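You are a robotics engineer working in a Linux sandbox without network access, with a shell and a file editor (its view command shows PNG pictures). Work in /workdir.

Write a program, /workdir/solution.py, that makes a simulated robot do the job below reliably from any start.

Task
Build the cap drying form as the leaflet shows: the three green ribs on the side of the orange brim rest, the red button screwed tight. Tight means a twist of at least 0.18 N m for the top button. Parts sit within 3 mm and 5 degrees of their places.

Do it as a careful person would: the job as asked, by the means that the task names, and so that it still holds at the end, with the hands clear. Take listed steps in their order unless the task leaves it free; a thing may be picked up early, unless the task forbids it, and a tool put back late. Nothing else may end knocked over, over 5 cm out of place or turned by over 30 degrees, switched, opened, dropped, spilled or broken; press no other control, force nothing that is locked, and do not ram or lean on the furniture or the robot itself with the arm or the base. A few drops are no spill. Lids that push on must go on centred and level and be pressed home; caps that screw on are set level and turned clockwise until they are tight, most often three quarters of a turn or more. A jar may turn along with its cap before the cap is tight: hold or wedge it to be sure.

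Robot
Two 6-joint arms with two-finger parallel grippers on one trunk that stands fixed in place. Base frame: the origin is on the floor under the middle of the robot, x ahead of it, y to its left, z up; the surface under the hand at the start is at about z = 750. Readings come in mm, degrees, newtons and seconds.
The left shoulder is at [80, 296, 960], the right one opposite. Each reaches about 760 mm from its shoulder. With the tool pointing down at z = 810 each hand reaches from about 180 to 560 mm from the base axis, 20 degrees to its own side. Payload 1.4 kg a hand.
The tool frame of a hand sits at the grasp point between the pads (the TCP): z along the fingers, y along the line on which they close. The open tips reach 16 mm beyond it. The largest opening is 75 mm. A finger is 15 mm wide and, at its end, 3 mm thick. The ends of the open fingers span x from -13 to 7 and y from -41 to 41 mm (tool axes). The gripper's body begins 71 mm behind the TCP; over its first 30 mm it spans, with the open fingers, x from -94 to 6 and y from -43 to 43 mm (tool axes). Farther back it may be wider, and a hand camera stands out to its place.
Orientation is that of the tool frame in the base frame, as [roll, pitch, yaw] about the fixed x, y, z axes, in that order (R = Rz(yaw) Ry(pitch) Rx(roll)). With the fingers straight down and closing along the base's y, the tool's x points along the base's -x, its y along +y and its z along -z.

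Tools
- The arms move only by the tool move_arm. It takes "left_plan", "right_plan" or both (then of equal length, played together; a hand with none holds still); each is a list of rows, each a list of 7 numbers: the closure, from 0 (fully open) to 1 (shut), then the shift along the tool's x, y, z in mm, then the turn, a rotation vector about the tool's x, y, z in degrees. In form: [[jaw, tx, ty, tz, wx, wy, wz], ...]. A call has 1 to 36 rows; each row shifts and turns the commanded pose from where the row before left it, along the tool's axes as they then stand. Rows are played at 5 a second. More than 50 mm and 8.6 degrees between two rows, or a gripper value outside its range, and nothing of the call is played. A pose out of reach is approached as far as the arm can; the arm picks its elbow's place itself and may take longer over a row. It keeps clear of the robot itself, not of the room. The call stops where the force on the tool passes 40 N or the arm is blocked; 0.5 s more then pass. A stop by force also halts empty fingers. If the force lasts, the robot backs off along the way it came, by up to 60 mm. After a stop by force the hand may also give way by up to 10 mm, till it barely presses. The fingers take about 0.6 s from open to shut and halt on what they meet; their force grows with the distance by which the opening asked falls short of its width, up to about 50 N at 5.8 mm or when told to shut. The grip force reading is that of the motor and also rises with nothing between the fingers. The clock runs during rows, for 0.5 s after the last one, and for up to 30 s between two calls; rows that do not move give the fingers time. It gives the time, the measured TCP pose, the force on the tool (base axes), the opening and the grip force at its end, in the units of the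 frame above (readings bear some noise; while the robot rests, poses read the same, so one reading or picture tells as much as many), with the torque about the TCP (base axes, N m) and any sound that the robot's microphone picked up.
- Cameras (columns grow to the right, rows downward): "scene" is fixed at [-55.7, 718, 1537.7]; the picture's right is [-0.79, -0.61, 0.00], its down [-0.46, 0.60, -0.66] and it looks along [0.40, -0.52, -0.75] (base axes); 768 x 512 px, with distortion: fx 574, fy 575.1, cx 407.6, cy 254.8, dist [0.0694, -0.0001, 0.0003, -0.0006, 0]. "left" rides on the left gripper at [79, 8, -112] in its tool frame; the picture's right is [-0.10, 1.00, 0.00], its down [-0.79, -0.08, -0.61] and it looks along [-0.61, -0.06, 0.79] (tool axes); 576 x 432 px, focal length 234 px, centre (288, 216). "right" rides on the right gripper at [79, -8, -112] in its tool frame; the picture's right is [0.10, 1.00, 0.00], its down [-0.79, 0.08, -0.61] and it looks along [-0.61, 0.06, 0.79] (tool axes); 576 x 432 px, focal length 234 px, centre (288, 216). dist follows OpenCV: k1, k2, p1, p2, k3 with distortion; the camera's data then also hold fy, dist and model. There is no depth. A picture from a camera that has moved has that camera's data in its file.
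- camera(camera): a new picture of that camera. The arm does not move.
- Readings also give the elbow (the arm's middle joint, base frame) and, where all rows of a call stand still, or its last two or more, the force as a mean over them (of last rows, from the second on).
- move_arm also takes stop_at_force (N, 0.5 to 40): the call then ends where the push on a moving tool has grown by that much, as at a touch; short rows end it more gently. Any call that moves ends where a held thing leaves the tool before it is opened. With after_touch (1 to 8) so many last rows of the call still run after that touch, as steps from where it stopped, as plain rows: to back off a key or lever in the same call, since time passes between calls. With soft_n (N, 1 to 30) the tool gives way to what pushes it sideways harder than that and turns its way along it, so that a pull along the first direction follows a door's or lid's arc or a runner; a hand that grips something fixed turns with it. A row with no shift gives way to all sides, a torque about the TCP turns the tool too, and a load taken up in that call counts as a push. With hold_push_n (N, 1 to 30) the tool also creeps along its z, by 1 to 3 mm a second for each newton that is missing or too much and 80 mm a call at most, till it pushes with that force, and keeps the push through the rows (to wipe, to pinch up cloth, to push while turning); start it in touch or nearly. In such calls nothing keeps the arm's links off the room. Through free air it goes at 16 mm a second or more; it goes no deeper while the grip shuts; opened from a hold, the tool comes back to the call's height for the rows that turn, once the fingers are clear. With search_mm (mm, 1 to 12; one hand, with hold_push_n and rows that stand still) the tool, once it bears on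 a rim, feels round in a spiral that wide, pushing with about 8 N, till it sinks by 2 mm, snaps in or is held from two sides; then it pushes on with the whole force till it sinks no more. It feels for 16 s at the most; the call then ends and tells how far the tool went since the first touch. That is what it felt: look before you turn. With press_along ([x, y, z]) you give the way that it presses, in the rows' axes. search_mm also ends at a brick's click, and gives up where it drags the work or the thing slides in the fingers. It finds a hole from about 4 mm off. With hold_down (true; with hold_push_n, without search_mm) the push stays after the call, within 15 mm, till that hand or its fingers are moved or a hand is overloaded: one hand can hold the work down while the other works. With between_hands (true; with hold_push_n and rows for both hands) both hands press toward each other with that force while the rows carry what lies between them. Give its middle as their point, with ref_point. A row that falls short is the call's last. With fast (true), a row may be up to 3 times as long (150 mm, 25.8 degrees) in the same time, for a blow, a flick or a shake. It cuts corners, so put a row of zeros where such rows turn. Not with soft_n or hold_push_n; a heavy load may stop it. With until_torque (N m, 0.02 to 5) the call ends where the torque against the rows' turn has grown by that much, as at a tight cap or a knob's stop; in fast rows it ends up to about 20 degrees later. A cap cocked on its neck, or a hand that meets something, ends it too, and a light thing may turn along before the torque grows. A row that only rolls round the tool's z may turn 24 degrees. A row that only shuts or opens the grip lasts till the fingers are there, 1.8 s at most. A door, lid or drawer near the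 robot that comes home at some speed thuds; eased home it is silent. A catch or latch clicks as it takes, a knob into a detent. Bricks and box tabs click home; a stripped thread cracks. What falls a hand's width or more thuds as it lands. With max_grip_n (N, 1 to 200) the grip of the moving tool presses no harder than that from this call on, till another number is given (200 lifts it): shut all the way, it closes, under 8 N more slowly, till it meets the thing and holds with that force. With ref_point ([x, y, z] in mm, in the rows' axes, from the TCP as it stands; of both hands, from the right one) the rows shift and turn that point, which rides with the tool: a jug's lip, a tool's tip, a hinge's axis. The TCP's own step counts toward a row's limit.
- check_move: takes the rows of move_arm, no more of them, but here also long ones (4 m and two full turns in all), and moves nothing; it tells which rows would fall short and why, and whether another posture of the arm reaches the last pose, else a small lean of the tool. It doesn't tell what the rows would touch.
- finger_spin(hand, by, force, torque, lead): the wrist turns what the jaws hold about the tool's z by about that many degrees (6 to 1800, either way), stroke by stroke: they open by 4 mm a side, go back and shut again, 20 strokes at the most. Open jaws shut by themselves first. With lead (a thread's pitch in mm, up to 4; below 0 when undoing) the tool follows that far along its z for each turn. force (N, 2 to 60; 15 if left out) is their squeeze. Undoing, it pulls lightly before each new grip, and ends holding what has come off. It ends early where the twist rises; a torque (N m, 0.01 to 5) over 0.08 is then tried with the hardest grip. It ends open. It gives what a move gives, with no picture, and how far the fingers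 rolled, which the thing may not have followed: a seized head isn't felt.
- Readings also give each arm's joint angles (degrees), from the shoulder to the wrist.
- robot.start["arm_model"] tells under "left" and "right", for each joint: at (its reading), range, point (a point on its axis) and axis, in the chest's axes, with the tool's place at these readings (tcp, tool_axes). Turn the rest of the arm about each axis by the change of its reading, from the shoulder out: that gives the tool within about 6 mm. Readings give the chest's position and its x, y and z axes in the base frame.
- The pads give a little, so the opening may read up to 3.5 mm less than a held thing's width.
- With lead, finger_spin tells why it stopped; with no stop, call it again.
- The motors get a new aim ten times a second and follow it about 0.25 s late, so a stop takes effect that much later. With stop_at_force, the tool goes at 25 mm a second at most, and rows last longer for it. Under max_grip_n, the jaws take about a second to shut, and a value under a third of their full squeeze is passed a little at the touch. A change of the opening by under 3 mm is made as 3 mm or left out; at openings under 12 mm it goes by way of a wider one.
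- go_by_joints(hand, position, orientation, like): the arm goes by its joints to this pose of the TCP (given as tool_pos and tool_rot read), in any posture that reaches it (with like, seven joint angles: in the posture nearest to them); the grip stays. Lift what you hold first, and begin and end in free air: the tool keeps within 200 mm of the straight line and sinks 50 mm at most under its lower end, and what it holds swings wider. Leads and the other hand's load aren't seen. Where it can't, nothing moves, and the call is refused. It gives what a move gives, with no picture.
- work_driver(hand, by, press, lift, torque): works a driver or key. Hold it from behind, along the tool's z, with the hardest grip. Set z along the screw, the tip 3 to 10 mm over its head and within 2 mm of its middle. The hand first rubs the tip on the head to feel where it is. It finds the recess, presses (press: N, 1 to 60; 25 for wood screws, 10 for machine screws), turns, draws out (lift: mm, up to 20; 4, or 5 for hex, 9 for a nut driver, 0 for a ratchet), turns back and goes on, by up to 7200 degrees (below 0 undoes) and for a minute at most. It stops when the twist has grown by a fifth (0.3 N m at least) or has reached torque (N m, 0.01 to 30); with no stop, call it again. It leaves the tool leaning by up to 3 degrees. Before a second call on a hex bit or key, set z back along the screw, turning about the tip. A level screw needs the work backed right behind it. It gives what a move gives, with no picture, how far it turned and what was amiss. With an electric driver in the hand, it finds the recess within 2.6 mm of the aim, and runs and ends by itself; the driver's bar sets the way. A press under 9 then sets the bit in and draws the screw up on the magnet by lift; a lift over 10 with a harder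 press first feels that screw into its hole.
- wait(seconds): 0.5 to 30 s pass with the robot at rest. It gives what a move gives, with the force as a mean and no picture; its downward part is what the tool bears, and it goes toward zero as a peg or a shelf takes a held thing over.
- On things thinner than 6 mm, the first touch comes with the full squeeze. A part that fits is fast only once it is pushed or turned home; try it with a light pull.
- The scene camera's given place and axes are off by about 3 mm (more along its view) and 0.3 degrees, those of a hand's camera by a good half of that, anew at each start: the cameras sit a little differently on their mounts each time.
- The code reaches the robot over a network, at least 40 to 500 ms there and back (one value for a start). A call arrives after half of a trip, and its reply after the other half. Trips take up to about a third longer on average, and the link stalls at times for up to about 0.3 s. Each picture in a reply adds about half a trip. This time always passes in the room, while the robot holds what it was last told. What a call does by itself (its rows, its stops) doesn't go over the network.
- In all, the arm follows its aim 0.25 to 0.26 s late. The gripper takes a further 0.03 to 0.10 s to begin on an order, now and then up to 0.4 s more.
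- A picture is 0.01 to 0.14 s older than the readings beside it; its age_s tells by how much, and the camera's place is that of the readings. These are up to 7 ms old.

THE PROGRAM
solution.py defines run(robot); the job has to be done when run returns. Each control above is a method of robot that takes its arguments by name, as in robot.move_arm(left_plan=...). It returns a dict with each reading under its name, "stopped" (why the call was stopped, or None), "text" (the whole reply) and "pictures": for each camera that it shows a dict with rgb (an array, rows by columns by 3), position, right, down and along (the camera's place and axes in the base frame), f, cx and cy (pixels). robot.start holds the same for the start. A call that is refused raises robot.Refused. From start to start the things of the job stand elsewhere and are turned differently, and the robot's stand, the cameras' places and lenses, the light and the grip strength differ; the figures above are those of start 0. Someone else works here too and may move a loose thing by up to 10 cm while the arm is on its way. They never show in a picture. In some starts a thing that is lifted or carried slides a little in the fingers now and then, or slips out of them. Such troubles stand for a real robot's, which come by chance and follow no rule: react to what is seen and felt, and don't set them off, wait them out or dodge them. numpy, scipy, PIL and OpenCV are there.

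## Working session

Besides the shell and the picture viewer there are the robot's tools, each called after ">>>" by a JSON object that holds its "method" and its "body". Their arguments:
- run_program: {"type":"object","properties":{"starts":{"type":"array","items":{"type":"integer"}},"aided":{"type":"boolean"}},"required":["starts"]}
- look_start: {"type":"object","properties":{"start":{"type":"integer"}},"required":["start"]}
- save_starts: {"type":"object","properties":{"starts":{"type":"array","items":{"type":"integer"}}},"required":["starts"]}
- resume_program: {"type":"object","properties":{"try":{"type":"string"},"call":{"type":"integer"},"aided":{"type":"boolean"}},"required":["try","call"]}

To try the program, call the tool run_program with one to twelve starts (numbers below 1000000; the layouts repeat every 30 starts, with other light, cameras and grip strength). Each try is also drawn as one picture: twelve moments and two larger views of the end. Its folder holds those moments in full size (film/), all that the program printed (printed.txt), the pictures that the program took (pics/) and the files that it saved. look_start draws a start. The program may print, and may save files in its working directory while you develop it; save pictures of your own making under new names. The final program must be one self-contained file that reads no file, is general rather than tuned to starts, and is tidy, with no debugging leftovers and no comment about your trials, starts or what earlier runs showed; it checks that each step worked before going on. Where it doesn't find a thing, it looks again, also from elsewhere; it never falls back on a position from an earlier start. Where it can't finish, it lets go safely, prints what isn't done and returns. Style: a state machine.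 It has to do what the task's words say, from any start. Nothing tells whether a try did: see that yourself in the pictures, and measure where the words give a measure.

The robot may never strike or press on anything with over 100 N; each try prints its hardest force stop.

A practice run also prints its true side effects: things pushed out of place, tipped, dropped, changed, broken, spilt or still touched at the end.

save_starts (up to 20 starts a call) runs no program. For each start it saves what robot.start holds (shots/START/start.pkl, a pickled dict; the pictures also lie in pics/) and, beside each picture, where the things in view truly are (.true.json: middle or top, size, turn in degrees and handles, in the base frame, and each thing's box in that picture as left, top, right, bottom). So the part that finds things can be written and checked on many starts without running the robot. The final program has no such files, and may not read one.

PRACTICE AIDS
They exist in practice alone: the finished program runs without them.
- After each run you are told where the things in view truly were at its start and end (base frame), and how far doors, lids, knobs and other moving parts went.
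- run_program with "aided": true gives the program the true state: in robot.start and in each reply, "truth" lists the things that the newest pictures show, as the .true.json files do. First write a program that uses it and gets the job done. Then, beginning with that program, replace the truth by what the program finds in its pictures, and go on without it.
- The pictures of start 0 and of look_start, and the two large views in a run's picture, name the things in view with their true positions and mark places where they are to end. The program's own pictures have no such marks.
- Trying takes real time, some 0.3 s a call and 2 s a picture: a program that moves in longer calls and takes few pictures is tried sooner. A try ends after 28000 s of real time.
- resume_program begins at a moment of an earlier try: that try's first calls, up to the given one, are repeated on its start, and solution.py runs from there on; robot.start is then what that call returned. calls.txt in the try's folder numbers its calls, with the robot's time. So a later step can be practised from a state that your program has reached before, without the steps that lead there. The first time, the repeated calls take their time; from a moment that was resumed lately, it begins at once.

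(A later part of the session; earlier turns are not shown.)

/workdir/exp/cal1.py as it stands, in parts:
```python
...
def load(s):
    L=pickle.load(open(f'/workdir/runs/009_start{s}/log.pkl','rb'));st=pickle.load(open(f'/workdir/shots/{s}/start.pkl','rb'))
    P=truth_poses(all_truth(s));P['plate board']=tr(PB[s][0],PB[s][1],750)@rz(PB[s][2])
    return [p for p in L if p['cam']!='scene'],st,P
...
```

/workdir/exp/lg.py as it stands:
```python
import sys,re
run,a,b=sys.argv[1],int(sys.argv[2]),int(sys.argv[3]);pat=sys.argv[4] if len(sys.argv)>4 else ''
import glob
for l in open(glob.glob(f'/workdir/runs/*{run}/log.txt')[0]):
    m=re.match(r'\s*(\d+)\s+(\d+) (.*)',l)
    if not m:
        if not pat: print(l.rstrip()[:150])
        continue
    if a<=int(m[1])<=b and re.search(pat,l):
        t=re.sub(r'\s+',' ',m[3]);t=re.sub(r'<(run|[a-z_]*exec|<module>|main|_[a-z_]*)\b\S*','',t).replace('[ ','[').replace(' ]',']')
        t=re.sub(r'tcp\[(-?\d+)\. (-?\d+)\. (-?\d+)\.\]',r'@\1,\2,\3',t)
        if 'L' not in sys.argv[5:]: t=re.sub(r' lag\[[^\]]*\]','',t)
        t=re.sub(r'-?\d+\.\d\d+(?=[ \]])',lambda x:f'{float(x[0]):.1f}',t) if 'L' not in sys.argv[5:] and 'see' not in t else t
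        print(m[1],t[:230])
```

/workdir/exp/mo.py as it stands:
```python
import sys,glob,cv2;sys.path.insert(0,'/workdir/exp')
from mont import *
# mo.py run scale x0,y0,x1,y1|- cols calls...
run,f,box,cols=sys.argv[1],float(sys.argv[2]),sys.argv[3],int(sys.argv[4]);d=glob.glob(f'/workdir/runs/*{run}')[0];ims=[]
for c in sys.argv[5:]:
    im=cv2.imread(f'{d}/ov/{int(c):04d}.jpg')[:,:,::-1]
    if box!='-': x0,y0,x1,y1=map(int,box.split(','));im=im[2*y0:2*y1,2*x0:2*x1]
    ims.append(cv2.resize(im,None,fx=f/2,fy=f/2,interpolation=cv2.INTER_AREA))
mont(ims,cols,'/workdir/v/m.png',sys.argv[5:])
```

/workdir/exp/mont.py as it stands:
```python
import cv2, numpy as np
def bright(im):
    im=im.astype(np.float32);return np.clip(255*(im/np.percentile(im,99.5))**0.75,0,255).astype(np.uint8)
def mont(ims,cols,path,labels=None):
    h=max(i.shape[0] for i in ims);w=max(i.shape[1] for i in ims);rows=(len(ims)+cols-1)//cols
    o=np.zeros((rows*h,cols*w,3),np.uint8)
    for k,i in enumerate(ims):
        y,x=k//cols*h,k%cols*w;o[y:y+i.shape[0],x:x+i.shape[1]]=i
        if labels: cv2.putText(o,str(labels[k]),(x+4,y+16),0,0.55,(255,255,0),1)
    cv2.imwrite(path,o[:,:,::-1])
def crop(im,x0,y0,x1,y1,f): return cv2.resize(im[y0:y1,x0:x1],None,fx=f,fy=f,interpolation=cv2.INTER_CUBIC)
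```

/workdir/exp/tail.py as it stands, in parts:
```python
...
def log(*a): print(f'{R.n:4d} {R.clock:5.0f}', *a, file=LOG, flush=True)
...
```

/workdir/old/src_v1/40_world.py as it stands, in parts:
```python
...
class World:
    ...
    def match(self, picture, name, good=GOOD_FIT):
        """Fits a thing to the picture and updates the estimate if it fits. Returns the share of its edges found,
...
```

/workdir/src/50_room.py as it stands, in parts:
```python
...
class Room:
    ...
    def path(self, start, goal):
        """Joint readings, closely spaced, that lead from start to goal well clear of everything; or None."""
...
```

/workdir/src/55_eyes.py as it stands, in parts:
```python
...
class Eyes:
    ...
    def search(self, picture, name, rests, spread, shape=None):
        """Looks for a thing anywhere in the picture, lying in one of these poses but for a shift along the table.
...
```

```bash
cd /workdir; python3 exp/lg.py 016_start0 392 472 'STATE|see|TROUBLE|press|jaws' | cut -c1-175
```

```text
392 see r watch<align plate:0.79/0.5/175 yellow 1:0.78/0.3/82 rel[11.07 0.64 39.7 -0.22 0.61 -0.07] doubt 0.31
394 see r watch<hover plate:0.79/1.3/175 yellow 1:0.74/0.2/82 rel[0.49 -2.05 19.41 0.01 0.19 0.12] doubt 0.37
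395 see l watch<hover plate:0.78/3.1/184 yellow 1:0.78/0.8/67 rel[1.1 -1.99 19.32 -0.02 0.08 0.18] doubt 0.21
397 see r watch<hover plate:0.74/1.5/174 yellow 1:0.80/0.1/82 rel[0.21 -0.45 15.49 -0.21 -0.11 -0.03] doubt 0.32
398 see l watch<hover plate:0.66/1.2/179 yellow 1:0.79/1.9/63 rel[-0.05 -0.46 15.08 -0.21 -0.1 -0.04] doubt 0.20
398 === STATE insert yellow 1 right tilt40 lift0 slot5 cost18.9 cpu47
399 r press<insert n13 @357,223,937 F[-3.1 -5.3 -1.2] w5.0 rel[-4.1 -2.7 10.2 -0.4 1.0 0.0] 
400 r press<insert n11 @358,221,935 F[-1.1 -1.1 1.] w5.0 rel[-2.9 -0.5 8.2 -0.5 1.2 -0.1] 
401 r press<insert n11 @357,220,935 F[-0.1 0.9 0.8] w5.0 rel[-3.2 -0.7 8.3 -0.7 1.8 -0.1] 
402 r press<insert n27 @355,217,926 F[0.5 1. -0.1] w5.0 rel[1.5 0.8 -1.0 -0.4 0.8 -0.1] 
402 === STATE lower yellow 1 right tilt40 lift0 slot5 cost18.9 cpu47
402 === STATE release yellow 1 right tilt40 lift0 slot5 cost18.9 cpu47
404 r jaws<release n2 @354,216,926 F[0.1 -0.6 -0.9] w16.2 rel[2.9 2.0 -1.2 -0.3 0.5 -0.1] 
405 === STATE verify yellow 1 right tilt40 lift0 slot5 cost18.9 cpu47
406 see r verify plate:0.78/1.0/142 yellow 1:0.87/2.9/76 rel[-0.03 -0.98 -1.26 -4.22 0.15 -0.04] doubt 0.77
409 see r verify plate:0.63/1.4/57 yellow 1:0.72/1.6/94 rel[0.17 -0.97 -0.35 -4.24 0.45 -0.07] doubt 0.31
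409 TROUBLE the yellow 1 is not fully down
409 === STATE recover yellow 1 right tilt40 lift0 slot5 cost18.9 cpu48
409 === STATE pick yellow 1 right tilt40 lift0 slot5 cost18.9 cpu48
410 r jaws<pick n2 @386,158,972 F[0.8 -0.7 0.2] w28.1 rel[0.2 -1.0 -0.3 -4.2 0.5 -0.1] 
413 see r sight<pick yellow 1:0.89/0.6/101 rel[0.37 -0.62 -0.35 -4.19 0.43 0.27] doubt 1.17
415 see r sight<pick yellow 1:0.88/0.4/88 rel[0.62 -0.73 -0.34 -4.18 0.42 0.21] doubt 1.11
417 see r pick yellow 1:0.84/1.9/89 rel[0.69 -0.25 -0.32 -4.15 0.41 0.2] doubt 1.07
418 r jaws<close_on n2 @359,217,926 F[0.9 1.6 -0.4] w5.0 rel[0.7 -0.2 -0.3 -4.2 0.4 0.2] 
418 === STATE lower yellow 1 right tilt40 lift0 slot5 cost18.9 cpu49
418 === STATE release yellow 1 right tilt40 lift0 slot5 cost18.9 cpu49
419 r jaws<release n2 @359,217,926 F[0.2 -1.3 0.2] w16.2 rel[0.9 -0.9 -0.4 -4.1 0.4 0.0] 
420 === STATE verify yellow 1 right tilt40 lift0 slot5 cost18.9 cpu49
421 see r verify plate:0.80/1.0/160 yellow 1:0.88/2.8/107 rel[0.04 -0.78 0.09 -4.12 -0.14 0.04] doubt 1.54
424 see r verify plate:0.65/2.5/56 yellow 1:0.69/1.2/94 rel[0.36 -1.24 -0.15 -4.1 0.15 -0.11] doubt 0.88
424 TROUBLE the yellow 1 is not fully down
424 === STATE recover yellow 1 right tilt40 lift0 slot5 cost18.9 cpu50
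424 === STATE pick yellow 1 right tilt40 lift0 slot5 cost18.9 cpu50
425 r jaws<pick n2 @385,156,971 F[-1.7 -1. 0.1] w28.1 rel[0.4 -1.2 -0.1 -4.1 0.1 -0.1] 
428 see r sight<pick yellow 1:0.83/0.7/103 rel[0.2 -0.57 -0.17 -4.15 0.16 -0.11] doubt 1.32
430 see r sight<pick yellow 1:0.90/0.5/101 rel[-0. -0.48 -0.16 -4.14 0.14 -0.11] doubt 1.27
432 see r pick yellow 1:0.85/1.0/102 rel[0.18 -0.68 -0.14 -4.15 0.14 -0.09] doubt 1.23
434 see r pick yellow 1:0.88/0.4/106 rel[0.2 -0.6 -0.12 -4.15 0.13 -0.07] doubt 1.22
435 r jaws<close_on n2 @359,216,926 F[1. 2.7 0.4] w5.0 rel[0.2 -0.6 -0.1 -4.2 0.1 -0.1] 
435 === STATE lower yellow 1 right tilt40 lift0 slot5 cost18.9 cpu50
435 === STATE release yellow 1 right tilt40 lift0 slot5 cost18.9 cpu50
436 r jaws<release n2 @359,216,925 F[1.6 2.7 0.4] w16.2 rel[0.9 -0.6 -1.3 -4.1 -0.0 -0.1] 
437 === STATE verify yellow 1 right tilt40 lift0 slot5 cost18.9 cpu51
438 see r verify plate:0.79/0.9/160 yellow 1:0.88/3.0/89 rel[-0.03 -0.89 -1.74 -4.35 0.29 -0.19] doubt 0.73
441 see r verify plate:0.65/1.4/56 yellow 1:0.71/1.4/93 rel[0.18 -0.88 -0.73 -4.39 0.43 -0.19] doubt 0.31
441 TROUBLE the yellow 1 is not fully down
441 === STATE recover yellow 1 right tilt40 lift0 slot5 cost18.9 cpu52
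441 === STATE pick yellow 1 right tilt40 lift0 slot5 cost18.9 cpu52
442 r jaws<pick n2 @386,156,969 F[0.6 -0.3 0.] w28.1 rel[0.2 -0.9 -0.7 -4.4 0.4 -0.2] 
445 see r sight<pick yellow 1:0.87/0.4/102 rel[0.42 -1.05 -0.75 -4.38 0.43 -0.15] doubt 1.21
447 see r sight<pick yellow 1:0.80/2.7/89 rel[-0.25 -0.86 -0.84 -4.59 0.46 0.61] doubt 1.16
449 see r pick yellow 1:0.51/1.3/87 rel[-0.22 -1.03 -0.9 -4.63 0.47 0.76] doubt 1.13
450 r jaws<close_on n2 @361,216,926 F[0.7 0.7 0.4] w5.0 rel[-0.2 -1.0 -0.9 -4.6 0.5 0.8] 
450 === STATE lower yellow 1 right tilt40 lift0 slot5 cost18.9 cpu52
450 === STATE release yellow 1 right tilt40 lift0 slot5 cost18.9 cpu52
451 r jaws<release n2 @361,216,927 F[0.3 1.1 -0.3] w16.2 rel[-0.2 -0.4 -0.7 -4.5 0.5 0.4] 
452 === STATE verify yellow 1 right tilt40 lift0 slot5 cost18.9 cpu52
453 see r verify plate:0.79/1.4/162 yellow 1:0.82/3.7/88 rel[-0.01 -0.93 -0.53 -5.48 0.02 0.16] doubt 1.64
456 see r verify plate:0.56/1.9/64 yellow 1:0.73/1.4/105 rel[0.45 -2.28 -0.1 -5.49 0.57 -0.69] doubt 0.97
456 TROUBLE the yellow 1 is not fully down
456 === STATE recover yellow 1 right tilt40 lift0 slot5 cost18.9 cpu54
456 === STATE pick yellow 1 right tilt40 lift0 slot5 cost18.9 cpu54
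457 r jaws<pick n2 @386,159,971 F[-1.3 -0.1 -0.1] w28.1 rel[0.5 -2.3 -0.1 -5.5 0.6 -0.7] 
460 see r sight<pick yellow 1:0.81/0.5/103 rel[0.53 -2.81 -0.08 -5.43 0.55 -1.05] doubt 1.51
462 see r sight<pick yellow 1:0.80/1.5/98 rel[0.64 -2.62 -0.12 -5.55 0.58 -0.68] doubt 1.40
464 see r pick yellow 1:0.71/1.9/92 rel[0.59 -2.67 -0.13 -5.65 0.61 -0.64] doubt 1.40
466 see r pick yellow 1:0.51/3.2/96 rel[0.58 -2.9 -0.14 -5.75 0.63 -0.61] doubt 1.39
467 r jaws<close_on n2 @367,219,933 F[-1.1 -1.9 0.7] w5.3 rel[0.6 -2.9 -0.1 -5.8 0.6 -0.6] 
467 === STATE lower yellow 1 right tilt40 lift0 slot5 cost18.9 cpu54
467 === STATE release yellow 1 right tilt40 lift0 slot5 cost18.9 cpu54
468 r jaws<release n2 @366,220,932 F[0. 0.1 0.8] w16.2 rel[1.0 -0.9 -0.7 -5.3 0.4 -0.9] 
469 === STATE verify yellow 1 right tilt40 lift0 slot5 cost18.9 cpu55
470 see r verify plate:0.78/2.1/160 yellow 1:0.90/1.1/77 rel[0.05 -0.37 -0.56 0.27 0.22 0.22] doubt 0.76
```

```bash
cd /workdir; cat > exp/tr.py <<'E'
import sys,pickle,glob,os,math
for f in sorted(glob.glob(glob.glob(f'/workdir/runs/*{sys.argv[1]}')[0]+'/w/*.pkl')):
    n=int(os.path.basename(f)[:4])
    if int(sys.argv[2])<=n<=int(sys.argv[3]):
        T=pickle.load(open(f,'rb'))['truth'] or []
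        print(n,' '.join(f"{t['name'][0]}{[round(c) for c in t['centre']]}y{t['yaw']:.0f}t{t['tilt']}".replace(' ','') for t in T if (t['name'].endswith(' rib') and t['centre'][2]>850) or t['name'] in ('band plate','form foot')))
E
python3 exp/tr.py 016_start0 395 475 | awk 'NR%3==0' | cut -c1-200; for s in 0 4 5 7 8 13; do python3 exp/tr.py 016_start$s 690 702 | tail -1 | sed 's/\[[^]]*\]//g'; done; python3 exp/mo.py 016_start0 1 - 3 406 409 449 464 466 470
```

```text
398 f[401,252,864]y81t0 b[402,253,872]y-99t1 g[445,284,906]y36t1 g[454,244,906]y-9t1 g[433,211,906]y-54t1 y[360,222,922]y-144t1 y[350,261,907]y171t1
413 f[401,252,864]y81t0 b[401,252,872]y-99t1 g[445,283,906]y36t1 g[454,244,905]y-9t1 g[433,209,906]y-54t1 y[361,219,907]y-144t5 y[350,260,907]y171t1
421 f[401,252,864]y81t0 b[401,252,872]y-99t1 g[445,283,906]y36t1 g[454,244,905]y-9t1 g[433,209,906]y-54t1 y[361,219,907]y-144t5 y[350,261,907]y171t1
430 f[401,252,864]y81t0 b[401,252,872]y-99t1 g[445,283,906]y36t1 g[454,244,905]y-9t1 g[433,209,906]y-54t1 y[361,219,907]y-144t5 y[350,261,907]y171t1
438 f[401,252,864]y81t0 b[401,252,872]y-99t1 g[445,283,906]y36t1 g[454,244,905]y-9t1 g[433,209,906]y-54t1 y[361,218,907]y-144t5 y[350,260,907]y171t1
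447 f[401,252,864]y81t0 b[401,252,872]y-99t1 g[445,283,906]y36t1 g[454,244,905]y-9t1 g[433,209,906]y-54t1 y[361,218,907]y-144t5 y[350,260,907]y171t1
456 f[401,252,864]y81t0 b[401,252,872]y-99t1 g[445,283,906]y36t1 g[454,244,905]y-9t1 g[433,209,905]y-54t1 y[361,218,907]y-144t5 y[350,260,908]y171t1
464 f[401,252,864]y81t0 b[401,252,872]y-99t1 g[445,283,906]y36t1 g[454,244,905]y-9t1 g[433,209,905]y-54t1 y[361,218,907]y-144t5 y[350,260,908]y171t1
473 f[401,252,864]y81t0 b[401,253,872]y-97t1 g[444,285,906]y38t1 g[454,246,906]y-7t1 g[434,210,906]y-52t1 y[360,220,907]y-141t1 y[349,259,907]y173t1
698 fy81t0 by-98t0 gy38t0 gy-7t0 gy-53t0 yy127t0 yy82t0 yy-98t0 yy-142t0 yy172t0
701 fy-121t0 by-122t0 gy13t0 gy59t0 gy104t0 yy-122t0 yy-31t0 yy-167t0 yy-77t0 yy148t0
702 fy87t0 by-93t1 gy133t1 gy-138t1 gy177t1 yy87t1 yy42t1 yy-93t1 yy-48t1 yy-3t1
702 fy143t0 by-127t0 gy8t0 gy53t0 gy98t0 yy-127t0 yy-82t0 yy-172t0 yy143t0 yy-37t0
699 fy77t0 by-103t1 gy-148t1 gy166t1 gy122t1 yy76t1 yy32t1 yy-58t1 yy-13t1 yy-103t1
702 fy173t0 by-97t0 gy39t0 gy-52t0 gy-7t0 yy173t0 yy83t0 yy-97t0 yy-142t0 yy128t0
```

View /workdir/v/m.png

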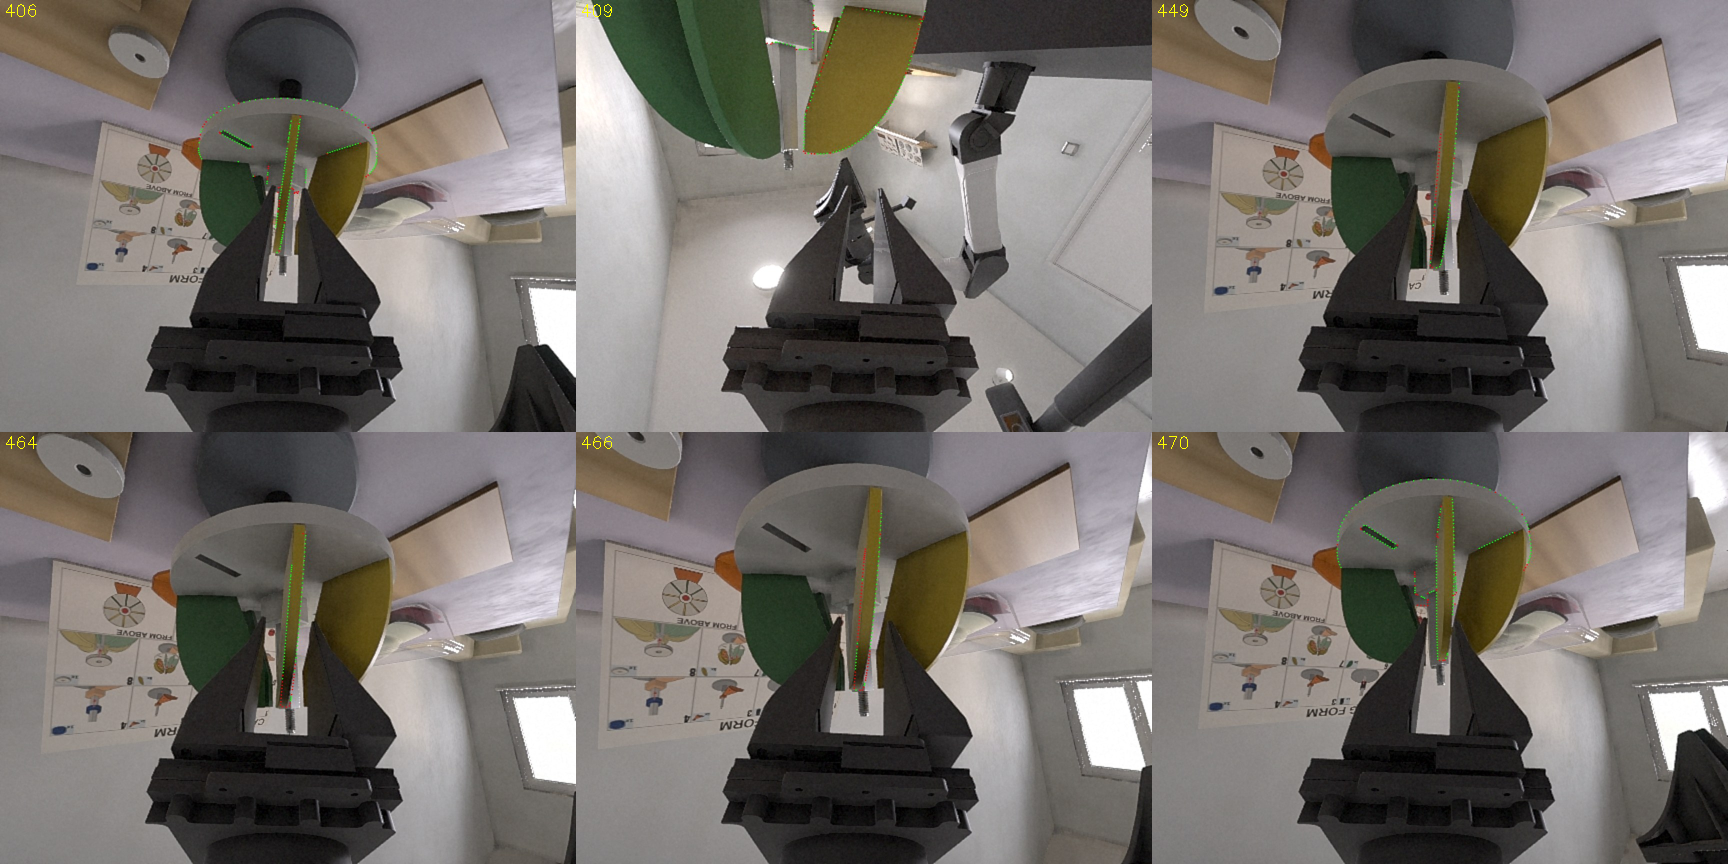

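```bash
cd /workdir; python3 exp/lg.py 016_start4 196 226 'STATE|see|TROUBLE|press|jaws|found' | cut -c1-150;  python3 exp/lg.py 016_start4 300 345 'STATE|see|TROUBLE|press|jaws|found' | cut -c1-160; python3 exp/tr.py 016_start4 305 345 | awk 'NR%3==0' | cut -c1-200
```

```text
197 l jaws<release n2 @349,122,885 F[0.1 0.3 0.1] w45.5 rel[-0.5 0.2 -0.5 0. 0.1 -0.0] 
198 === STATE verify plate left tilt48 lift0 slotNone cost6.7 cpu29
199 see l verify foot:0.86/1.1/82 plate:0.82/0.6/333 rel[0.24 0.08 -0.02 -0.06 0.62 0.2] doubt 0.59
199 === STATE plan plate left tilt48 lift0 slotNone cost6.7 cpu30
199 === STATE pick green 3 right tilt30 lift0 slot3 cost13.4 cpu31
202 r jaws<pick n2 @254,-421,1044 F[0.7 0.1 -0.4] w27.8 
205 see r sight<pick green 3:0.70/1.9/95 
207 see r sight<pick green 3:0.43/1.4/112 
207 TROUBLE the green 3 is not where it was
207 === STATE recover green 3 right tilt30 lift0 slot3 cost13.4 cpu31
208 === STATE survey green 3 right tilt30 lift0 slot3 cost13.4 cpu31
210 see r check_things<survey board:0.88/1.1/87 
210 see r check_things<survey foot:0.87/0.4/124 
210 see r check_things<survey disc:0.91/0.4/15 
210 see r check_things<survey button:0.83/0.3/15 
210 see r check_things<survey green 3:0.89/1.5/71 
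210 === STATE plan green 3 right tilt30 lift0 slot3 cost13.4 cpu32
210 === STATE pick green 3 right tilt20 lift0 slot3 cost13.8 cpu33
211 r jaws<pick n2 @358,-98,983 F[0.7 1.2 -0.4] w27.8 
213 see r sight<pick green 3:0.66/1.6/111 
215 see r sight<pick green 3:0.51/2.1/113 
217 see r pick green 3:0.45/0.7/109 
219 see r pick green 3:0.49/0.6/110 
220 r jaws<close_on n2 @409,-72,830 F[-0.1 0.6 -0.1] w5.0 
221 === STATE carry green 3 right tilt20 lift0 slot3 cost13.8 cpu34
222 see r carry green 3:0.72/1.0/79 
224 === STATE align green 3 right tilt20 lift0 slot3 cost13.8 cpu34
225 see r watch<align plate:0.91/2.8/300 green 3:0.81/0.5/78 rel[14.87 0.32 40.36 -0.34 -0.56 0.25] doubt 1.05
301 === STATE align green 2 left tilt10 lift0 slot0 cost8.5 cpu42
302 see l watch<align plate:0.89/1.3/204 green 2:0.76/0.5/67 rel[14.61 -2.2 38.53 -0.12 0.35 -0.4] doubt 0.57
305 see r watch<align plate:0.88/2.4/308 green 2:0.79/2.0/91 rel[15.24 -2.33 39.84 -0.17 -0.63 -0.45] doubt 0.28
306 see l watch<align plate:0.89/1.2/203 green 2:0.79/0.4/66 rel[15.13 -2.36 39.82 -0.09 -0.57 -0.48] doubt 0.23
308 see l watch<hover plate:0.85/0.9/207 green 2:0.67/0.6/59 rel[0.29 1.15 14.79 0.36 0.31 0.45] doubt 0.33
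309 see r watch<hover plate:0.84/1.3/304 green 2:0.75/1.4/102 rel[0.18 1.17 14.98 0.35 0.11 0.39] doubt 0.21
311 see l watch<hover plate:0.84/0.6/219 green 2:0.62/0.6/62 rel[0.1 0.65 15.4 0.25 0.13 -0.17] doubt 0.30
312 see r watch<hover plate:0.85/0.7/302 green 2:0.78/0.8/102 rel[0.07 0.65 15.41 0.24 0.03 -0.2] doubt 0.20
312 === STATE insert green 2 left tilt10 lift0 slot0 cost8.5 cpu43
313 l press<insert n13 @383,170,933 F[0.2 0. 1.4] w5.0 rel[-0.1 -1.1 10.8 -0.5 0.1 0.1] 
314 l press<insert n11 @383,170,933 F[0.5 -0.7 2.7] w5.0 rel[-0.4 -1.1 10.7 -0.7 0.1 -0.0] 
315 l press<insert n11 @383,170,933 F[-0.1 -0.2 1.5] w5.0 rel[-0.2 -1.1 10.6 -0.9 0.0 -0.] 
316 l press<insert n27 @383,171,933 F[-0.2 0.3 0.8] w5.0 rel[0.3 -0.7 10.6 -1.0 0.0 -0.1] 
317 l press<insert n27 @383,171,933 F[1.3 -0.9 3.1] w5.0 rel[0.2 -0.7 10.6 -1.0 -0.0 -0.0] 
318 l press<insert n27 @382,171,933 F[1. -0.4 2.5] w5.0 rel[-0.1 -0.6 10.5 -1.2 0.1 0.2] 
319 l press<insert n27 @382,171,933 F[0.1 0.1 1.1] w5.0 rel[0.2 -0.7 10.4 -1.3 -0.0 0.1] 
320 l press<insert n27 @382,170,933 F[0.8 0.8 0.8] w5.0 rel[-0.2 -0.9 10.6 -1.4 0.0 0.1] 
321 l press<insert n27 @382,171,933 F[-0.3 0. 0.3] w5.0 rel[0.3 -0.7 10.5 -1.4 -0.1 -0.] 
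321 TROUBLE the green 2 does not go on
321 === STATE recover green 2 left tilt10 lift0 slot0 cost8.5 cpu43
323 === STATE survey green 2 left tilt10 lift0 slot0 cost8.5 cpu43
326 see r check_things<survey board:0.96/0.5/48 
326 see r check_things<survey foot:0.73/0.3/69 
326 see r check_things<survey disc:0.80/0.2/34 
326 see r check_things<survey button:- 
326 === STATE plan green 2 left tilt10 lift0 slot0 cost8.5 cpu44
326 === STATE carry green 2 left tilt9 lift0 slot0 cost3.2 cpu44
328 see l carry green 2:0.88/0.4/66 
329 === STATE align green 2 left tilt9 lift0 slot0 cost3.2 cpu44
330 see l watch<align plate:0.90/1.4/203 green 2:0.80/0.5/67 rel[14.55 -0.08 36.28 -0.22 0.38 -0.49] doubt 0.50
332 see l watch<hover plate:0.83/1.0/218 green 2:0.65/0.4/57 rel[1.46 -0.12 14.83 0.17 0.06 -0.06] doubt 0.49
334 see l watch<hover plate:0.83/1.7/219 green 2:0.67/0.4/53 rel[-0.13 -0.11 14.58 0.2 0.18 -0.17] doubt 0.51
334 === STATE insert green 2 left tilt9 lift0 slot0 cost3.2 cpu45
335 l press<insert n13 @383,169,933 F[1.1 0.8 1.5] w5.0 rel[-0.3 -1.5 10.9 -0.5 -0.1 -0.0] 
336 l press<insert n11 @383,170,933 F[0.5 0.9 2.6] w5.0 rel[0.2 -1.7 10.9 -0.7 -0.1 -0.1] 
337 l press<insert n11 @383,170,933 F[-3.3 1. 0.7] w5.0 rel[0.1 -1.4 10.4 -1.0 0.0 0.1] 
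338 l press<insert n27 @383,170,933 F[0.1 -0.4 1.1] w5.0 rel[0.6 -1.4 10.6 -1.1 -0.1 0.1] 
339 l press<insert n27 @380,170,930 F[1.2 -1.2 1.1] w5.0 rel[-0.8 1.5 7.3 -0.6 -0.1 0.1] 
340 l press<insert n27 @381,170,925 F[-0.8 -0.4 -0.4] w5.0 rel[-0.7 1.0 2.9 -0.4 0.1 0.0] 
340 === STATE lower green 2 left tilt9 lift0 slot0 cost3.2 cpu45
341 l press<lower n12 @381,169,922 F[-1.7 0.4 0.2] w5.0 rel[-1.6 0.2 -0.3 -0.2 0.1 -0.1] 
341 === STATE release green 2 left tilt9 lift0 slot0 cost3.2 cpu45
342 l jaws<release n2 @381,169,922 F[-1.3 -0.4 -0.4] w16.0 rel[-1.5 0.2 -0.2 -0.2 0.2 0.0] 
343 === STATE verify green 2 left tilt9 lift0 slot0 cost3.2 cpu45
344 see l verify plate:0.85/0.7/218 green 2:0.46/2.5/58 rel[-0. -0. 0. 0. -0. -0.] doubt 1.77
308 f[352,120,864]y-121t0 b[352,120,872]y-122t1 g[380,166,921]y58t2 g[341,172,905]y103t1
312 f[352,120,864]y-121t0 b[352,120,872]y-122t1 g[380,166,921]y58t1 g[341,172,905]y103t1
330 f[352,120,864]y-121t0 b[352,120,872]y-121t1 g[387,179,942]y58t1 g[340,172,905]y104t1
344 f[352,120,864]y-121t0 b[352,120,872]y-121t2 g[380,166,905]y59t2 g[340,172,905]y104t2
```

```bash
cd /workdir; cat > exp/ins.py <<'E'
import sys,re,glob
for f in sorted(glob.glob(f'/workdir/runs/{sys.argv[1]}_*/log.txt')):
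    out=[];cur=None;last=None
    for l in open(f):
        m=re.search(r'rel\[([^\]]*)\]',l); v=[float(x) for x in m[1].split()] if m else None
        if 'STATE insert' in l: p=l.split('STATE insert ')[1].split(' lift')[0]; cur=[f"{l.split()[0]} {p}",[last[:3]]];out.append(cur)
        elif 'press<insert' in l and v: cur[1].append(v[:3])
        if v: last=v
    print(f.split('/')[-2],'presses',[len(c[1])-1 for c in out])
    for p,vs in out:
        if len(vs)>int(sys.argv[2]): print('   ',p,' '.join('(%.1f,%.1f,%.0f)'%tuple(v) for v in vs))
E
python3 exp/ins.py 016 4; sed -n 1,120p src/22_parts.py | grep -nE "TAB|SLOT|slot|hole" ; python3 exp/mo.py 016_start4 1.5 130,30,450,300 4 205 207 217 344
```

```text
016_start0 presses [2, 2, 2, 2, 3, 3, 4, 2, 2, 4, 2, 1, 3, 2, 3, 1]
    294 green 1 left tilt10 (0.8,-0.8,15) (-0.2,-0.0,9) (0.0,0.2,7) (0.3,-0.2,5) (-0.4,0.3,2)
    398 yellow 1 right tilt40 (-0.1,-0.5,15) (-4.1,-2.7,10) (-2.9,-0.5,8) (-3.2,-0.7,8) (1.5,0.8,-1)
016_start13 presses [2, 2, 2, 2, 4, 2, 4, 2, 2, 1, 2, 3, 2, 7, 2, 1]
    203 green 3 left tilt10 (-1.3,0.4,15) (0.2,0.2,9) (0.2,-0.4,7) (0.4,-0.1,6) (0.7,0.2,4)
    276 green 1 left tilt10 (-0.3,-0.1,15) (0.1,0.3,9) (0.5,0.3,6) (0.1,0.1,5) (-0.2,-0.1,2)
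    528 yellow 2 left tilt10 (-0.3,-0.2,16) (0.2,-1.9,10) (-0.5,-1.8,10) (-0.3,-1.7,9) (-0.2,-1.4,10) (-0.3,-1.2,10) (0.9,2.3,5) (-0.0,2.0,-0)
016_start4 presses [2, 2, 2, 2, 3, 2, 9, 6, 2, 4, 2, 5, 5, 5, 2, 2, 1]
    312 green 2 left tilt10 (0.1,0.7,15) (-0.1,-1.1,11) (-0.4,-1.1,11) (-0.2,-1.1,11) (0.3,-0.7,11) (0.2,-0.7,11) (-0.1,-0.6,10) (0.2,-0.7,10) (-0.2,-0.9,11) (0.3,-0.7,10)
    334 green 2 left tilt9 (-0.1,-0.1,15) (-0.3,-1.5,11) (0.2,-1.7,11) (0.1,-1.4,10) (0.6,-1.4,11) (-0.8,1.5,7) (-0.7,1.0,3)
    395 yellow 5 right tilt30 (0.3,0.8,14) (-2.9,-2.3,10) (-2.5,-1.3,10) (0.8,0.3,6) (0.6,-0.2,4)
    468 yellow 2 left tilt20 (-0.1,-0.2,16) (2.8,0.1,9) (2.7,-0.3,8) (2.4,-0.8,8) (-0.9,-0.2,5) (-0.8,0.7,1)
    502 yellow 4 right tilt30 (-0.1,-0.9,15) (-2.5,2.8,11) (-2.5,1.7,10) (-0.8,0.3,10) (1.7,-1.1,7) (1.4,-0.8,2)
    543 yellow 3 right tilt30 (-0.3,1.5,13) (-2.4,-2.1,9) (-2.1,-2.5,9) (-1.6,-1.3,9) (2.0,0.2,7) (1.6,0.9,2)
016_start5 presses [2, 2, 2, 2, 2, 8, 2, 5, 5, 2, 2, 2, 6, 2, 1]
    242 green 3 left tilt20 (0.3,0.5,15) (-2.1,-0.5,11) (-2.1,-0.0,11) (-2.2,-0.4,11) (-2.2,0.7,10) (-2.2,0.2,10) (-1.5,0.1,10) (1.8,-0.1,9) (1.2,-0.3,4)
    321 green 1 left tilt20 (-0.6,0.4,15) (-3.0,-2.0,11) (-2.5,-1.7,11) (-1.6,-0.2,10) (1.7,-0.2,7) (1.8,-0.1,3)
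    361 yellow 5 left tilt20 (0.1,0.0,16) (0.7,0.3,10) (-0.1,0.3,9) (0.6,-0.3,8) (0.2,-0.9,5) (0.3,-0.2,4)
    499 yellow 2 left tilt10 (0.3,0.5,16) (1.7,-2.4,10) (1.9,-2.0,10) (1.4,-1.0,9) (-0.3,1.2,6) (-0.7,0.3,5) (-0.3,0.6,2)
016_start7 presses [2, 2, 2, 3, 2, 6, 2, 4, 5, 2, 5, 4, 4, 2, 2, 3, 1]
    287 green 3 left tilt20 (0.5,0.8,15) (-1.7,-0.9,10) (-1.4,-1.1,10) (-1.7,-0.6,10) (-1.7,-0.2,10) (-1.0,-0.6,10) (1.4,0.8,4)
    359 green 1 left tilt20 (-1.7,-0.1,15) (1.9,-1.2,11) (0.2,-0.2,7) (0.6,0.8,5) (0.5,-0.1,4)
    396 yellow 4 right tilt20 (0.3,0.2,15) (-2.2,-2.0,10) (-1.6,-2.6,9) (-1.6,-2.4,9) (1.5,0.3,6) (1.0,0.6,2)
    468 yellow 5 right tilt20 (0.3,-0.6,16) (-1.6,2.9,9) (-2.6,2.4,9) (-2.4,2.8,9) (0.3,-1.4,5) (0.9,-0.5,-0)
    503 yellow 5 left tilt20 (-0.7,-0.5,15) (2.0,-0.1,10) (-0.0,1.2,6) (0.1,1.1,5) (-0.1,0.0,3)
    539 yellow 2 right tilt30 (0.9,-1.1,14) (-2.4,2.8,11) (-2.4,2.4,11) (1.3,0.2,9) (0.7,-0.6,4)
016_start8 presses [2, 2, 2, 2, 2, 2, 2, 6, 2, 3, 2, 3, 2, 4, 2, 1]
    308 green 3 left tilt20 (-0.6,0.5,16) (-2.0,-0.4,11) (-1.4,-1.0,10) (-1.8,-0.7,10) (-0.9,-1.2,10) (1.3,0.4,6) (0.8,0.8,0)
    518 yellow 2 left tilt10 (-0.8,-0.6,16) (2.0,-1.6,10) (0.4,0.1,8) (-0.4,0.1,5) (-0.6,0.5,2)
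6:PAINT_TABLE = {
17:PAINTS = list(PAINT_TABLE)
18:PAINT_RANGE = np.array([entry[:3] for entry in PAINT_TABLE.values()])
19:PAINT_BIAS = np.array([entry[3] for entry in PAINT_TABLE.values()])
21:TABLE_Z, BOARD_Z = 750.0, 758.0
23:PLATE_THICKNESS, TAB_LENGTH, TAB_MIDDLE = 12.0, 11.5, 66.0
48:    return shape.lathe([(bore, 0), (bore, height)], paint, n=20, hole=True, sides=False, creases=False)
56:    shape = Shape().prism(square(12.3), 0, 36, 'white', hole=True, sides=False, use=[1])
68:        shape.prism(rectangle(50.2, 81.8, -3.12, 3.12), 0, PLATE_THICKNESS, 'white', place=rz(45 * k), hole=True,
78:    shape.prism(square(12.3), 0, 21.6, 'orange', hole=True, sides=False, use=[1])
89:    tab = rectangle(TAB_MIDDLE - 15, TAB_MIDDLE + 15, -TAB_LENGTH, 0)
99:        shape.solid(apply(holder, box(TAB_MIDDLE - 29, TAB_MIDDLE + 27, -8, 8, -13, 0)))
```

View /workdir/v/m.png

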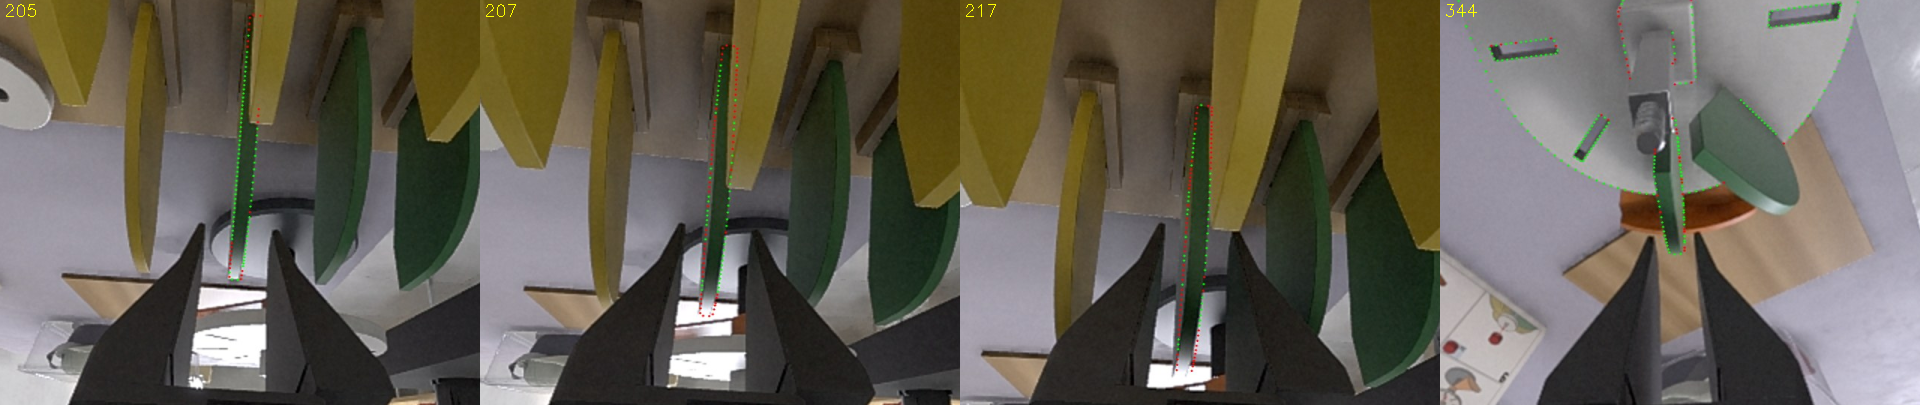

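```bash
cd /workdir; cat src/30_picture.py; sed -n 1,50p src/22_parts.py
```

```text
# ---------------------------------------------------------------- pictures

def tone(rgb):
    """Log brightness, redness and blueness of colours that are given relative to the table's."""
    r, g, b = np.moveaxis(np.log(np.maximum(rgb, 0) + 0.045), -1, 0)
    return np.stack([(r + g + b) / 3, r - g, b - g], -1)


def likeness(tones, low, high, soft):
    """How well tones lie in a paint's range: 1 inside, falling off outside."""
    off = np.maximum(np.maximum(low - tones, tones - high), 0) / soft
    return np.exp(-0.5 * (off * off).sum(-1))


def doubled(normal):
    return np.c_[normal[:, 0] ** 2 - normal[:, 1] ** 2, 2 * normal[:, 0] * normal[:, 1]]


def grid(reach, step):
    steps = np.arange(-(reach // step), reach // step + 1) * step
    return np.stack(np.meshgrid(steps, steps), -1).reshape(-1, 2)


class Picture:
    def __init__(self, name, data):
        self.name = name
        self.raw = np.asarray(data['rgb'], np.float32)
        self.size = np.array(self.raw.shape[1::-1])
        self.focal = np.array([data['f'], data.get('fy', data['f'])], float)
        self.centre = np.array([data['cx'], data['cy']], float) - 0.5
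        self.dist = np.asarray(data.get('dist', np.zeros(5)), float)
        u, _, v = np.linalg.svd(np.array([data['right'], data['down'], data['along']], float).T)
        self.given = tr(data['position'])
        self.given[:3, :3] = u @ v

    def balance(self, table_colour):
        self.rgb = cv2.GaussianBlur(self.raw, (0, 0), 0.5) / np.float32(table_colour)
        self.tones, self.masks = tone(cv2.GaussianBlur(self.rgb, (0, 0), 0.7)), {}
        dy, dx = np.gradient(self.tones, axis=(0, 1))
        xx, yy, xy = (cv2.GaussianBlur((a * b).sum(-1), (0, 0), 1.0) for a, b in ((dx, dx), (dy, dy), (dx, dy)))
        self.grain = np.dstack([xx - yy, 2 * xy]) / (xx + yy + 0.02 ** 2)[..., None]

    def project(self, X):
        """Pixels of points in the camera's frame."""
        p = X[..., :2] / np.maximum(X[..., 2:], 1.0)
        if self.dist.any():
            k1, k2, p1, p2, k3 = self.dist
            x, y = p[..., 0], p[..., 1]
            r = np.minimum(x * x + y * y, 2.0)
            gain = 1 + r * (k1 + r * (k2 + r * k3))
            p = np.stack([x * gain + 2 * p1 * x * y + p2 * (r + 2 * x * x),
                          y * gain + p1 * (r + 2 * y * y) + 2 * p2 * x * y], -1)
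        return p * self.focal + self.centre

    def ray(self, pixel):
        p = (np.asarray(pixel, float) - self.centre) / self.focal
        if self.dist.any():
            p = cv2.undistortPoints(p.reshape(1, 1, 2), np.eye(3), self.dist).ravel()
        return np.r_[p, 1.0]

    def inside(self, pixels, margin=4):
        return ((pixels >= margin) & (pixels < self.size - margin)).all(-1)

    def sample(self, image, pixels):
        flat = np.float32(pixels).reshape(len(pixels), -1, 2)
        out = cv2.remap(image, flat, None, cv2.INTER_LINEAR, borderMode=cv2.BORDER_REPLICATE)
        return out.reshape(pixels.shape[:-1] + image.shape[2:])

    def mask(self, paint):
        if paint not in self.masks:
            self.masks[paint] = np.float32(likeness(self.tones, *np.float32(PAINT_RANGE[paint])))
        return self.masks[paint]

    def blobs(self, paints, joining):
        """(centre, area) of the patches that have one of these paints, with narrow gaps between them closed."""
        mask = cv2.morphologyEx(np.uint8(np.max([self.mask(paint) for paint in paints], 0) > 0.4), cv2.MORPH_OPEN,
                                np.ones((3, 3), np.uint8))
        mask = cv2.morphologyEx(mask, cv2.MORPH_CLOSE, np.ones((joining, joining), np.uint8))
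        _, _, stats, centres = cv2.connectedComponentsWithStats(mask)
        return list(zip(centres[1:], stats[1:, cv2.CC_STAT_AREA]))

    def cues(self, paint, blur):
        """Per pixel: the edges' direction (as a doubled angle) and the slope of the paint's mask."""
        if (paint, blur) not in self.masks:
            slopes = np.gradient(cv2.GaussianBlur(self.mask(paint), (0, 0), blur))[::-1]
            grain = self.grain if blur < 2 else 1.3 * cv2.GaussianBlur(self.grain, (0, 0), blur / 2)
            self.masks[paint, blur] = np.dstack([grain, *((2.5 * blur + 1) * slope for slope in slopes)])
        return self.masks[paint, blur]

    def rate_shifts(self, edges, warp, shifts, blur):
        """How well the edge points fit the picture when displaced by the warp and each of the shifts."""
        pick, total = np.arange(len(edges.index))[::len(edges.index) // 100 + 1], 0
        for paint in np.unique(edges.paint[pick]):
            some = pick[edges.paint[pick] == paint]
            cues = self.sample(self.cues(paint, blur), (edges.pixel + warp)[some, None] + shifts)
            direction = np.einsum('ijk,ik->ij', cues[..., :2], doubled(edges.normal[some])).clip(0) ** 2
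            colour = np.einsum('ijk,ik->ij', cues[..., 2:], -edges.normal[some] * edges.bounding[some, None])
            total = total + (direction + 0.6 * colour.clip(-0.3, 0.8)).sum(0)
        return total / len(pick)

    def best_shifts(self, edges, reach, warps, count):
        """The displacements of the edge points, each a shift plus one of the warps, that fit the picture best."""
        shifts = grid(reach, 2.0)
        nearness = 1 - 0.2 * (shifts ** 2).sum(1) / reach ** 2
        scores, found = np.array([self.rate_shifts(edges, warp, shifts, 1.2) * nearness for warp in warps]), []
        top = scores.max()
        while len(found) < count and scores.max() >= 0.8 * top > 0:
            w, k = np.unravel_index(scores.argmax(), scores.shape)
            found.append(warps[w] + shifts[k])
            scores[:, np.linalg.norm(shifts - shifts[k], axis=1) < 5] = -1
        return found

    def measure(self, edges, shift, spread):
        """For each model edge point: the offset along its normal of the likeliest edge, and how good that is."""
        count = int(min(2.5 * spread, 8) * 2) + 5
        offsets = np.arange(-count, count + 1) / 2
        across = (edges.pixel + shift)[:, None] + edges.normal[:, None] * offsets[:, None]
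        lengthwise = (edges.normal[:, ::-1] * [1, -1])[:, None, None] * np.array([-1., 0, 1])[:, None]
        colours = self.sample(self.rgb, across[:, :, None] + lengthwise).mean(2)
        change = colours[:, 2:] - colours[:, :-2]
        grey = change.mean(-1)
        size = np.sqrt(grey ** 2 + 3 * ((change - grey[..., None]) ** 2).mean(-1))
        before, here, after = size[:, 2:-4], size[:, 3:-3], size[:, 4:-2]
        direction = np.einsum('ijk,ik->ij', self.sample(self.grain, across[:, 4:-4]), doubled(edges.normal))
        low, high, soft = np.moveaxis(PAINT_RANGE[edges.paint][:, :, None], 1, 0)
        own, beyond = (likeness(tone(side), low, high, soft) for side in (colours[:, :-8], colours[:, 8:]))
        coloured = (edges.bounding & (edges.paint != PAINTS.index('metal')))[:, None]
        quality = (np.clip(1.4 * direction - 0.2, 0, 1) * ((here >= before) & (here > after))
                   * np.where(coloured, (0.4 + 0.6 * own) * (1 - 0.5 * beyond), 0.7))
        offsets = offsets[4:-4]
        strength = np.sqrt(here / (here.max(1, keepdims=True) + 1e-6))
        best = (quality * strength * np.exp(-0.5 * (offsets / spread) ** 2)).argmax(1)
        rows = np.arange(len(best))
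        a, b, c = before[rows, best], here[rows, best], after[rows, best]
        fine = np.clip(0.25 * (a - c) / np.minimum(a - 2 * b + c, -1e-6), -0.3, 0.3)
        offset = offsets[best] + fine + (edges.normal * shift).sum(1) - PAINT_BIAS[edges.paint] * edges.bounding
        return offset, quality[rows, best] * (strength[rows, best] > 0.3)


# ---------------------------------------------------------------- the kit

# Lowest tone, highest tone and softness of each paint, relative to the table's colour; and how far (pixels)
# its outline seems to lie outside the true one.
PAINT_TABLE = {
    'wood': ([-0.8, 0.07, -0.52], [0.25, 0.25, -0.22], [0.25, 0.05, 0.06], -0.18),
    'slate': ([-1.3, -0.17, -0.09], [-0.42, -0.04, 0.06], [0.1, 0.04, 0.05], -0.18),
    'metal': ([-9, -9, -9], [9, 9, 9], [1, 1, 1], -0.18),
    'black': ([-3, -0.12, -0.2], [-0.9, 0.1, 0.05], [0.15, 0.08, 0.1], -0.18),
    'orange': ([-1.3, 0.4, -1.5], [0.2, 0.85, -0.5], [0.3, 0.07, 0.1], -0.18),
    'blue': ([-1.5, -0.7, 0.2], [0.1, -0.15, 0.7], [0.3, 0.08, 0.06], -0.18),
    'white': ([0.18, -0.07, -0.17], [1.5, 0.04, -0.03], [0.07, 0.04, 0.04], 0.0),
    'green': ([-1.7, -0.8, -0.8], [0.0, -0.22, -0.25], [0.3, 0.06, 0.08], -0.18),
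    'yellow': ([-1.5, 0.0, -1.9], [0.2, 0.24, -0.72], [0.3, 0.06, 0.1], 0.0),
    'red': ([-1.5, 0.7, -0.35], [0.1, 1.5, 0.1], [0.3, 0.12, 0.08], -0.18)}
PAINTS = list(PAINT_TABLE)
PAINT_RANGE = np.array([entry[:3] for entry in PAINT_TABLE.values()])
PAINT_BIAS = np.array([entry[3] for entry in PAINT_TABLE.values()])

TABLE_Z, BOARD_Z = 750.0, 758.0
SHOULDER, STUD_TOP = 209.2, 227.2
PLATE_THICKNESS, TAB_LENGTH, TAB_MIDDLE = 12.0, 11.5, 66.0
UPRIGHT = rx(90)

# Height of each stacked part's underside over the table.
SEAT_HEIGHT = {'sleeve': 16.0, 'brim': 66.0, 'collar': 88.0, 'plate': 104.0, 'disc': SHOULDER,
               'button': SHOULDER + 10}
RIBS = ['green 1', 'green 2', 'green 3', 'yellow 1', 'yellow 2', 'yellow 3', 'yellow 4', 'yellow 5']
HOLDERS = [tr((-50 if k < 4 else 50) - 52.5, 45 * (k % 4) - 142.5, 21) for k in range(8)]


def eased(side, corner):
    a, b = side / 2, side / 2 - corner
    return np.array([[a, -b], [a, b], [b, a], [-b, a], [-a, b], [-a, -b], [-b, -a], [b, -a]])


def foot_shape():
    shape = Shape().lathe([(75, 1.8), (75, 12.7), (72, 16)], 'slate', n=96, creases=False, step=5)
    shape.prism(eased(12, 0.2), 16, SHOULDER, 'metal', use=[1], creases=False)
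    shape.lathe([(3.8, SHOULDER), (3.8, STUD_TOP - 2), (2.8, STUD_TOP)], 'metal', n=24, use=[2], creases=False)
    shape.solid(rod(73, 0, 15.5, 24)).solid(box(-5.7, 5.7, -5.7, 5.7, 16, SHOULDER))
    return shape.solid(rod(3.5, SHOULDER, STUD_TOP - 0.5, 8))


def ring_shape(radius, height, bore, paint):
    shape = Shape().lathe([(radius, 0), (radius, height)], paint, creases=False).solid(rod(radius, 0, height))
    return shape.lathe([(bore, 0), (bore, height)], paint, n=20, hole=True, sides=False, creases=False)
```

```bash
cd /workdir; cat > exp/sc.py <<'E'
import sys,re,glob,collections,numpy as np
D=collections.defaultdict(list)
for f in sorted(glob.glob(f'/workdir/runs/{sys.argv[1]}_*/log.txt')):
    for l in open(f):
        m=re.match(r'\s*(\d+)\s+\d+ see (\w) (\S+) (.*)',l)
        if m:
            for n,s,su,c in re.findall(r'([a-z]+)(?: \d)?:([\d.]+)/([\d.]+)/(\d+)',m[4]): D[n].append((float(s),f.split('/')[-2][4:],m[1],m[3].split('<')[0],su,c))
for n,v in D.items():
    s=np.array([x[0] for x in v]);print(n,len(s),np.percentile(s,[1,5,25,50]).round(2),' '.join(f'{x[0]}/{x[4]}/{x[5]}@{x[1][5:]}:{x[2]}{x[3][:3]}' for x in sorted(v)[:int(sys.argv[2])] if x[0]<.55))
E
python3 exp/sc.py 016 10
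```

```text
board 40 [0.72 0.74 0.8  0.84] 
brim 119 [0.66 0.68 0.74 0.78] 
sleeve 104 [0.74 0.81 0.87 0.9 ] 
collar 94 [0.66 0.7  0.8  0.85] 
button 447 [0.61 0.74 0.83 0.89] 0.0/6.3/43@4:719reg 0.39/3.3/43@13:603reg 0.54/1.8/17@0:844scr
foot 509 [0.51 0.55 0.69 0.77] 0.5/1.7/40@0:768reg 0.5/0.7/34@0:808reg 0.5/1.8/12@4:746reg 0.51/0.5/28@0:684scr 0.51/1.5/37@0:888reg 0.51/0.4/39@13:571ver 0.51/0.4/48@5:855reg 0.52/1.5/13@4:645wat 0.52/2.8/55@4:66wat 0.52/1.7/30@5:602scr
disc 428 [0.17 0.35 0.66 0.76] 0.11/0.6/54@0:978reg 0.13/0.4/55@0:938reg 0.14/0.2/58@0:838reg 0.15/0.7/55@0:998reg 0.16/0.7/54@0:848reg 0.18/0.5/57@0:878reg 0.19/0.7/55@0:988reg 0.2/0.9/53@0:908reg 0.21/0.9/54@0:948reg 0.22/3.0/52@0:918reg
plate 658 [0.52 0.63 0.74 0.79] 0.21/0.5/264@13:309wat 0.45/2.2/334@4:232wat 0.5/0.6/138@13:456wat 0.5/0.7/61@8:517wat 0.51/1.4/95@13:543ver 0.52/1.1/92@13:527wat 0.52/1.5/142@4:459wat 0.52/1.1/98@5:218ver 0.52/0.5/59@5:495wat
green 307 [0.45 0.54 0.7  0.79] 0.43/0.8/83@0:215pic 0.43/1.4/112@4:207sig 0.45/0.7/109@4:217pic 0.45/3.0/70@5:301pic 0.46/2.5/58@4:344ver 0.47/1.1/83@13:260pic 0.48/1.4/84@0:248pic 0.48/0.8/81@13:221pic 0.48/1.0/85@4:294pic 0.49/0.6/83@13:223pic
yellow 519 [0.53 0.65 0.76 0.81] 0.5/3.1/69@13:298pic 0.5/2.9/65@13:300pic 0.51/1.3/87@0:449pic 0.51/3.2/96@0:466pic 0.52/0.2/25@4:499wat 0.52/0.2/16@8:385wat
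```

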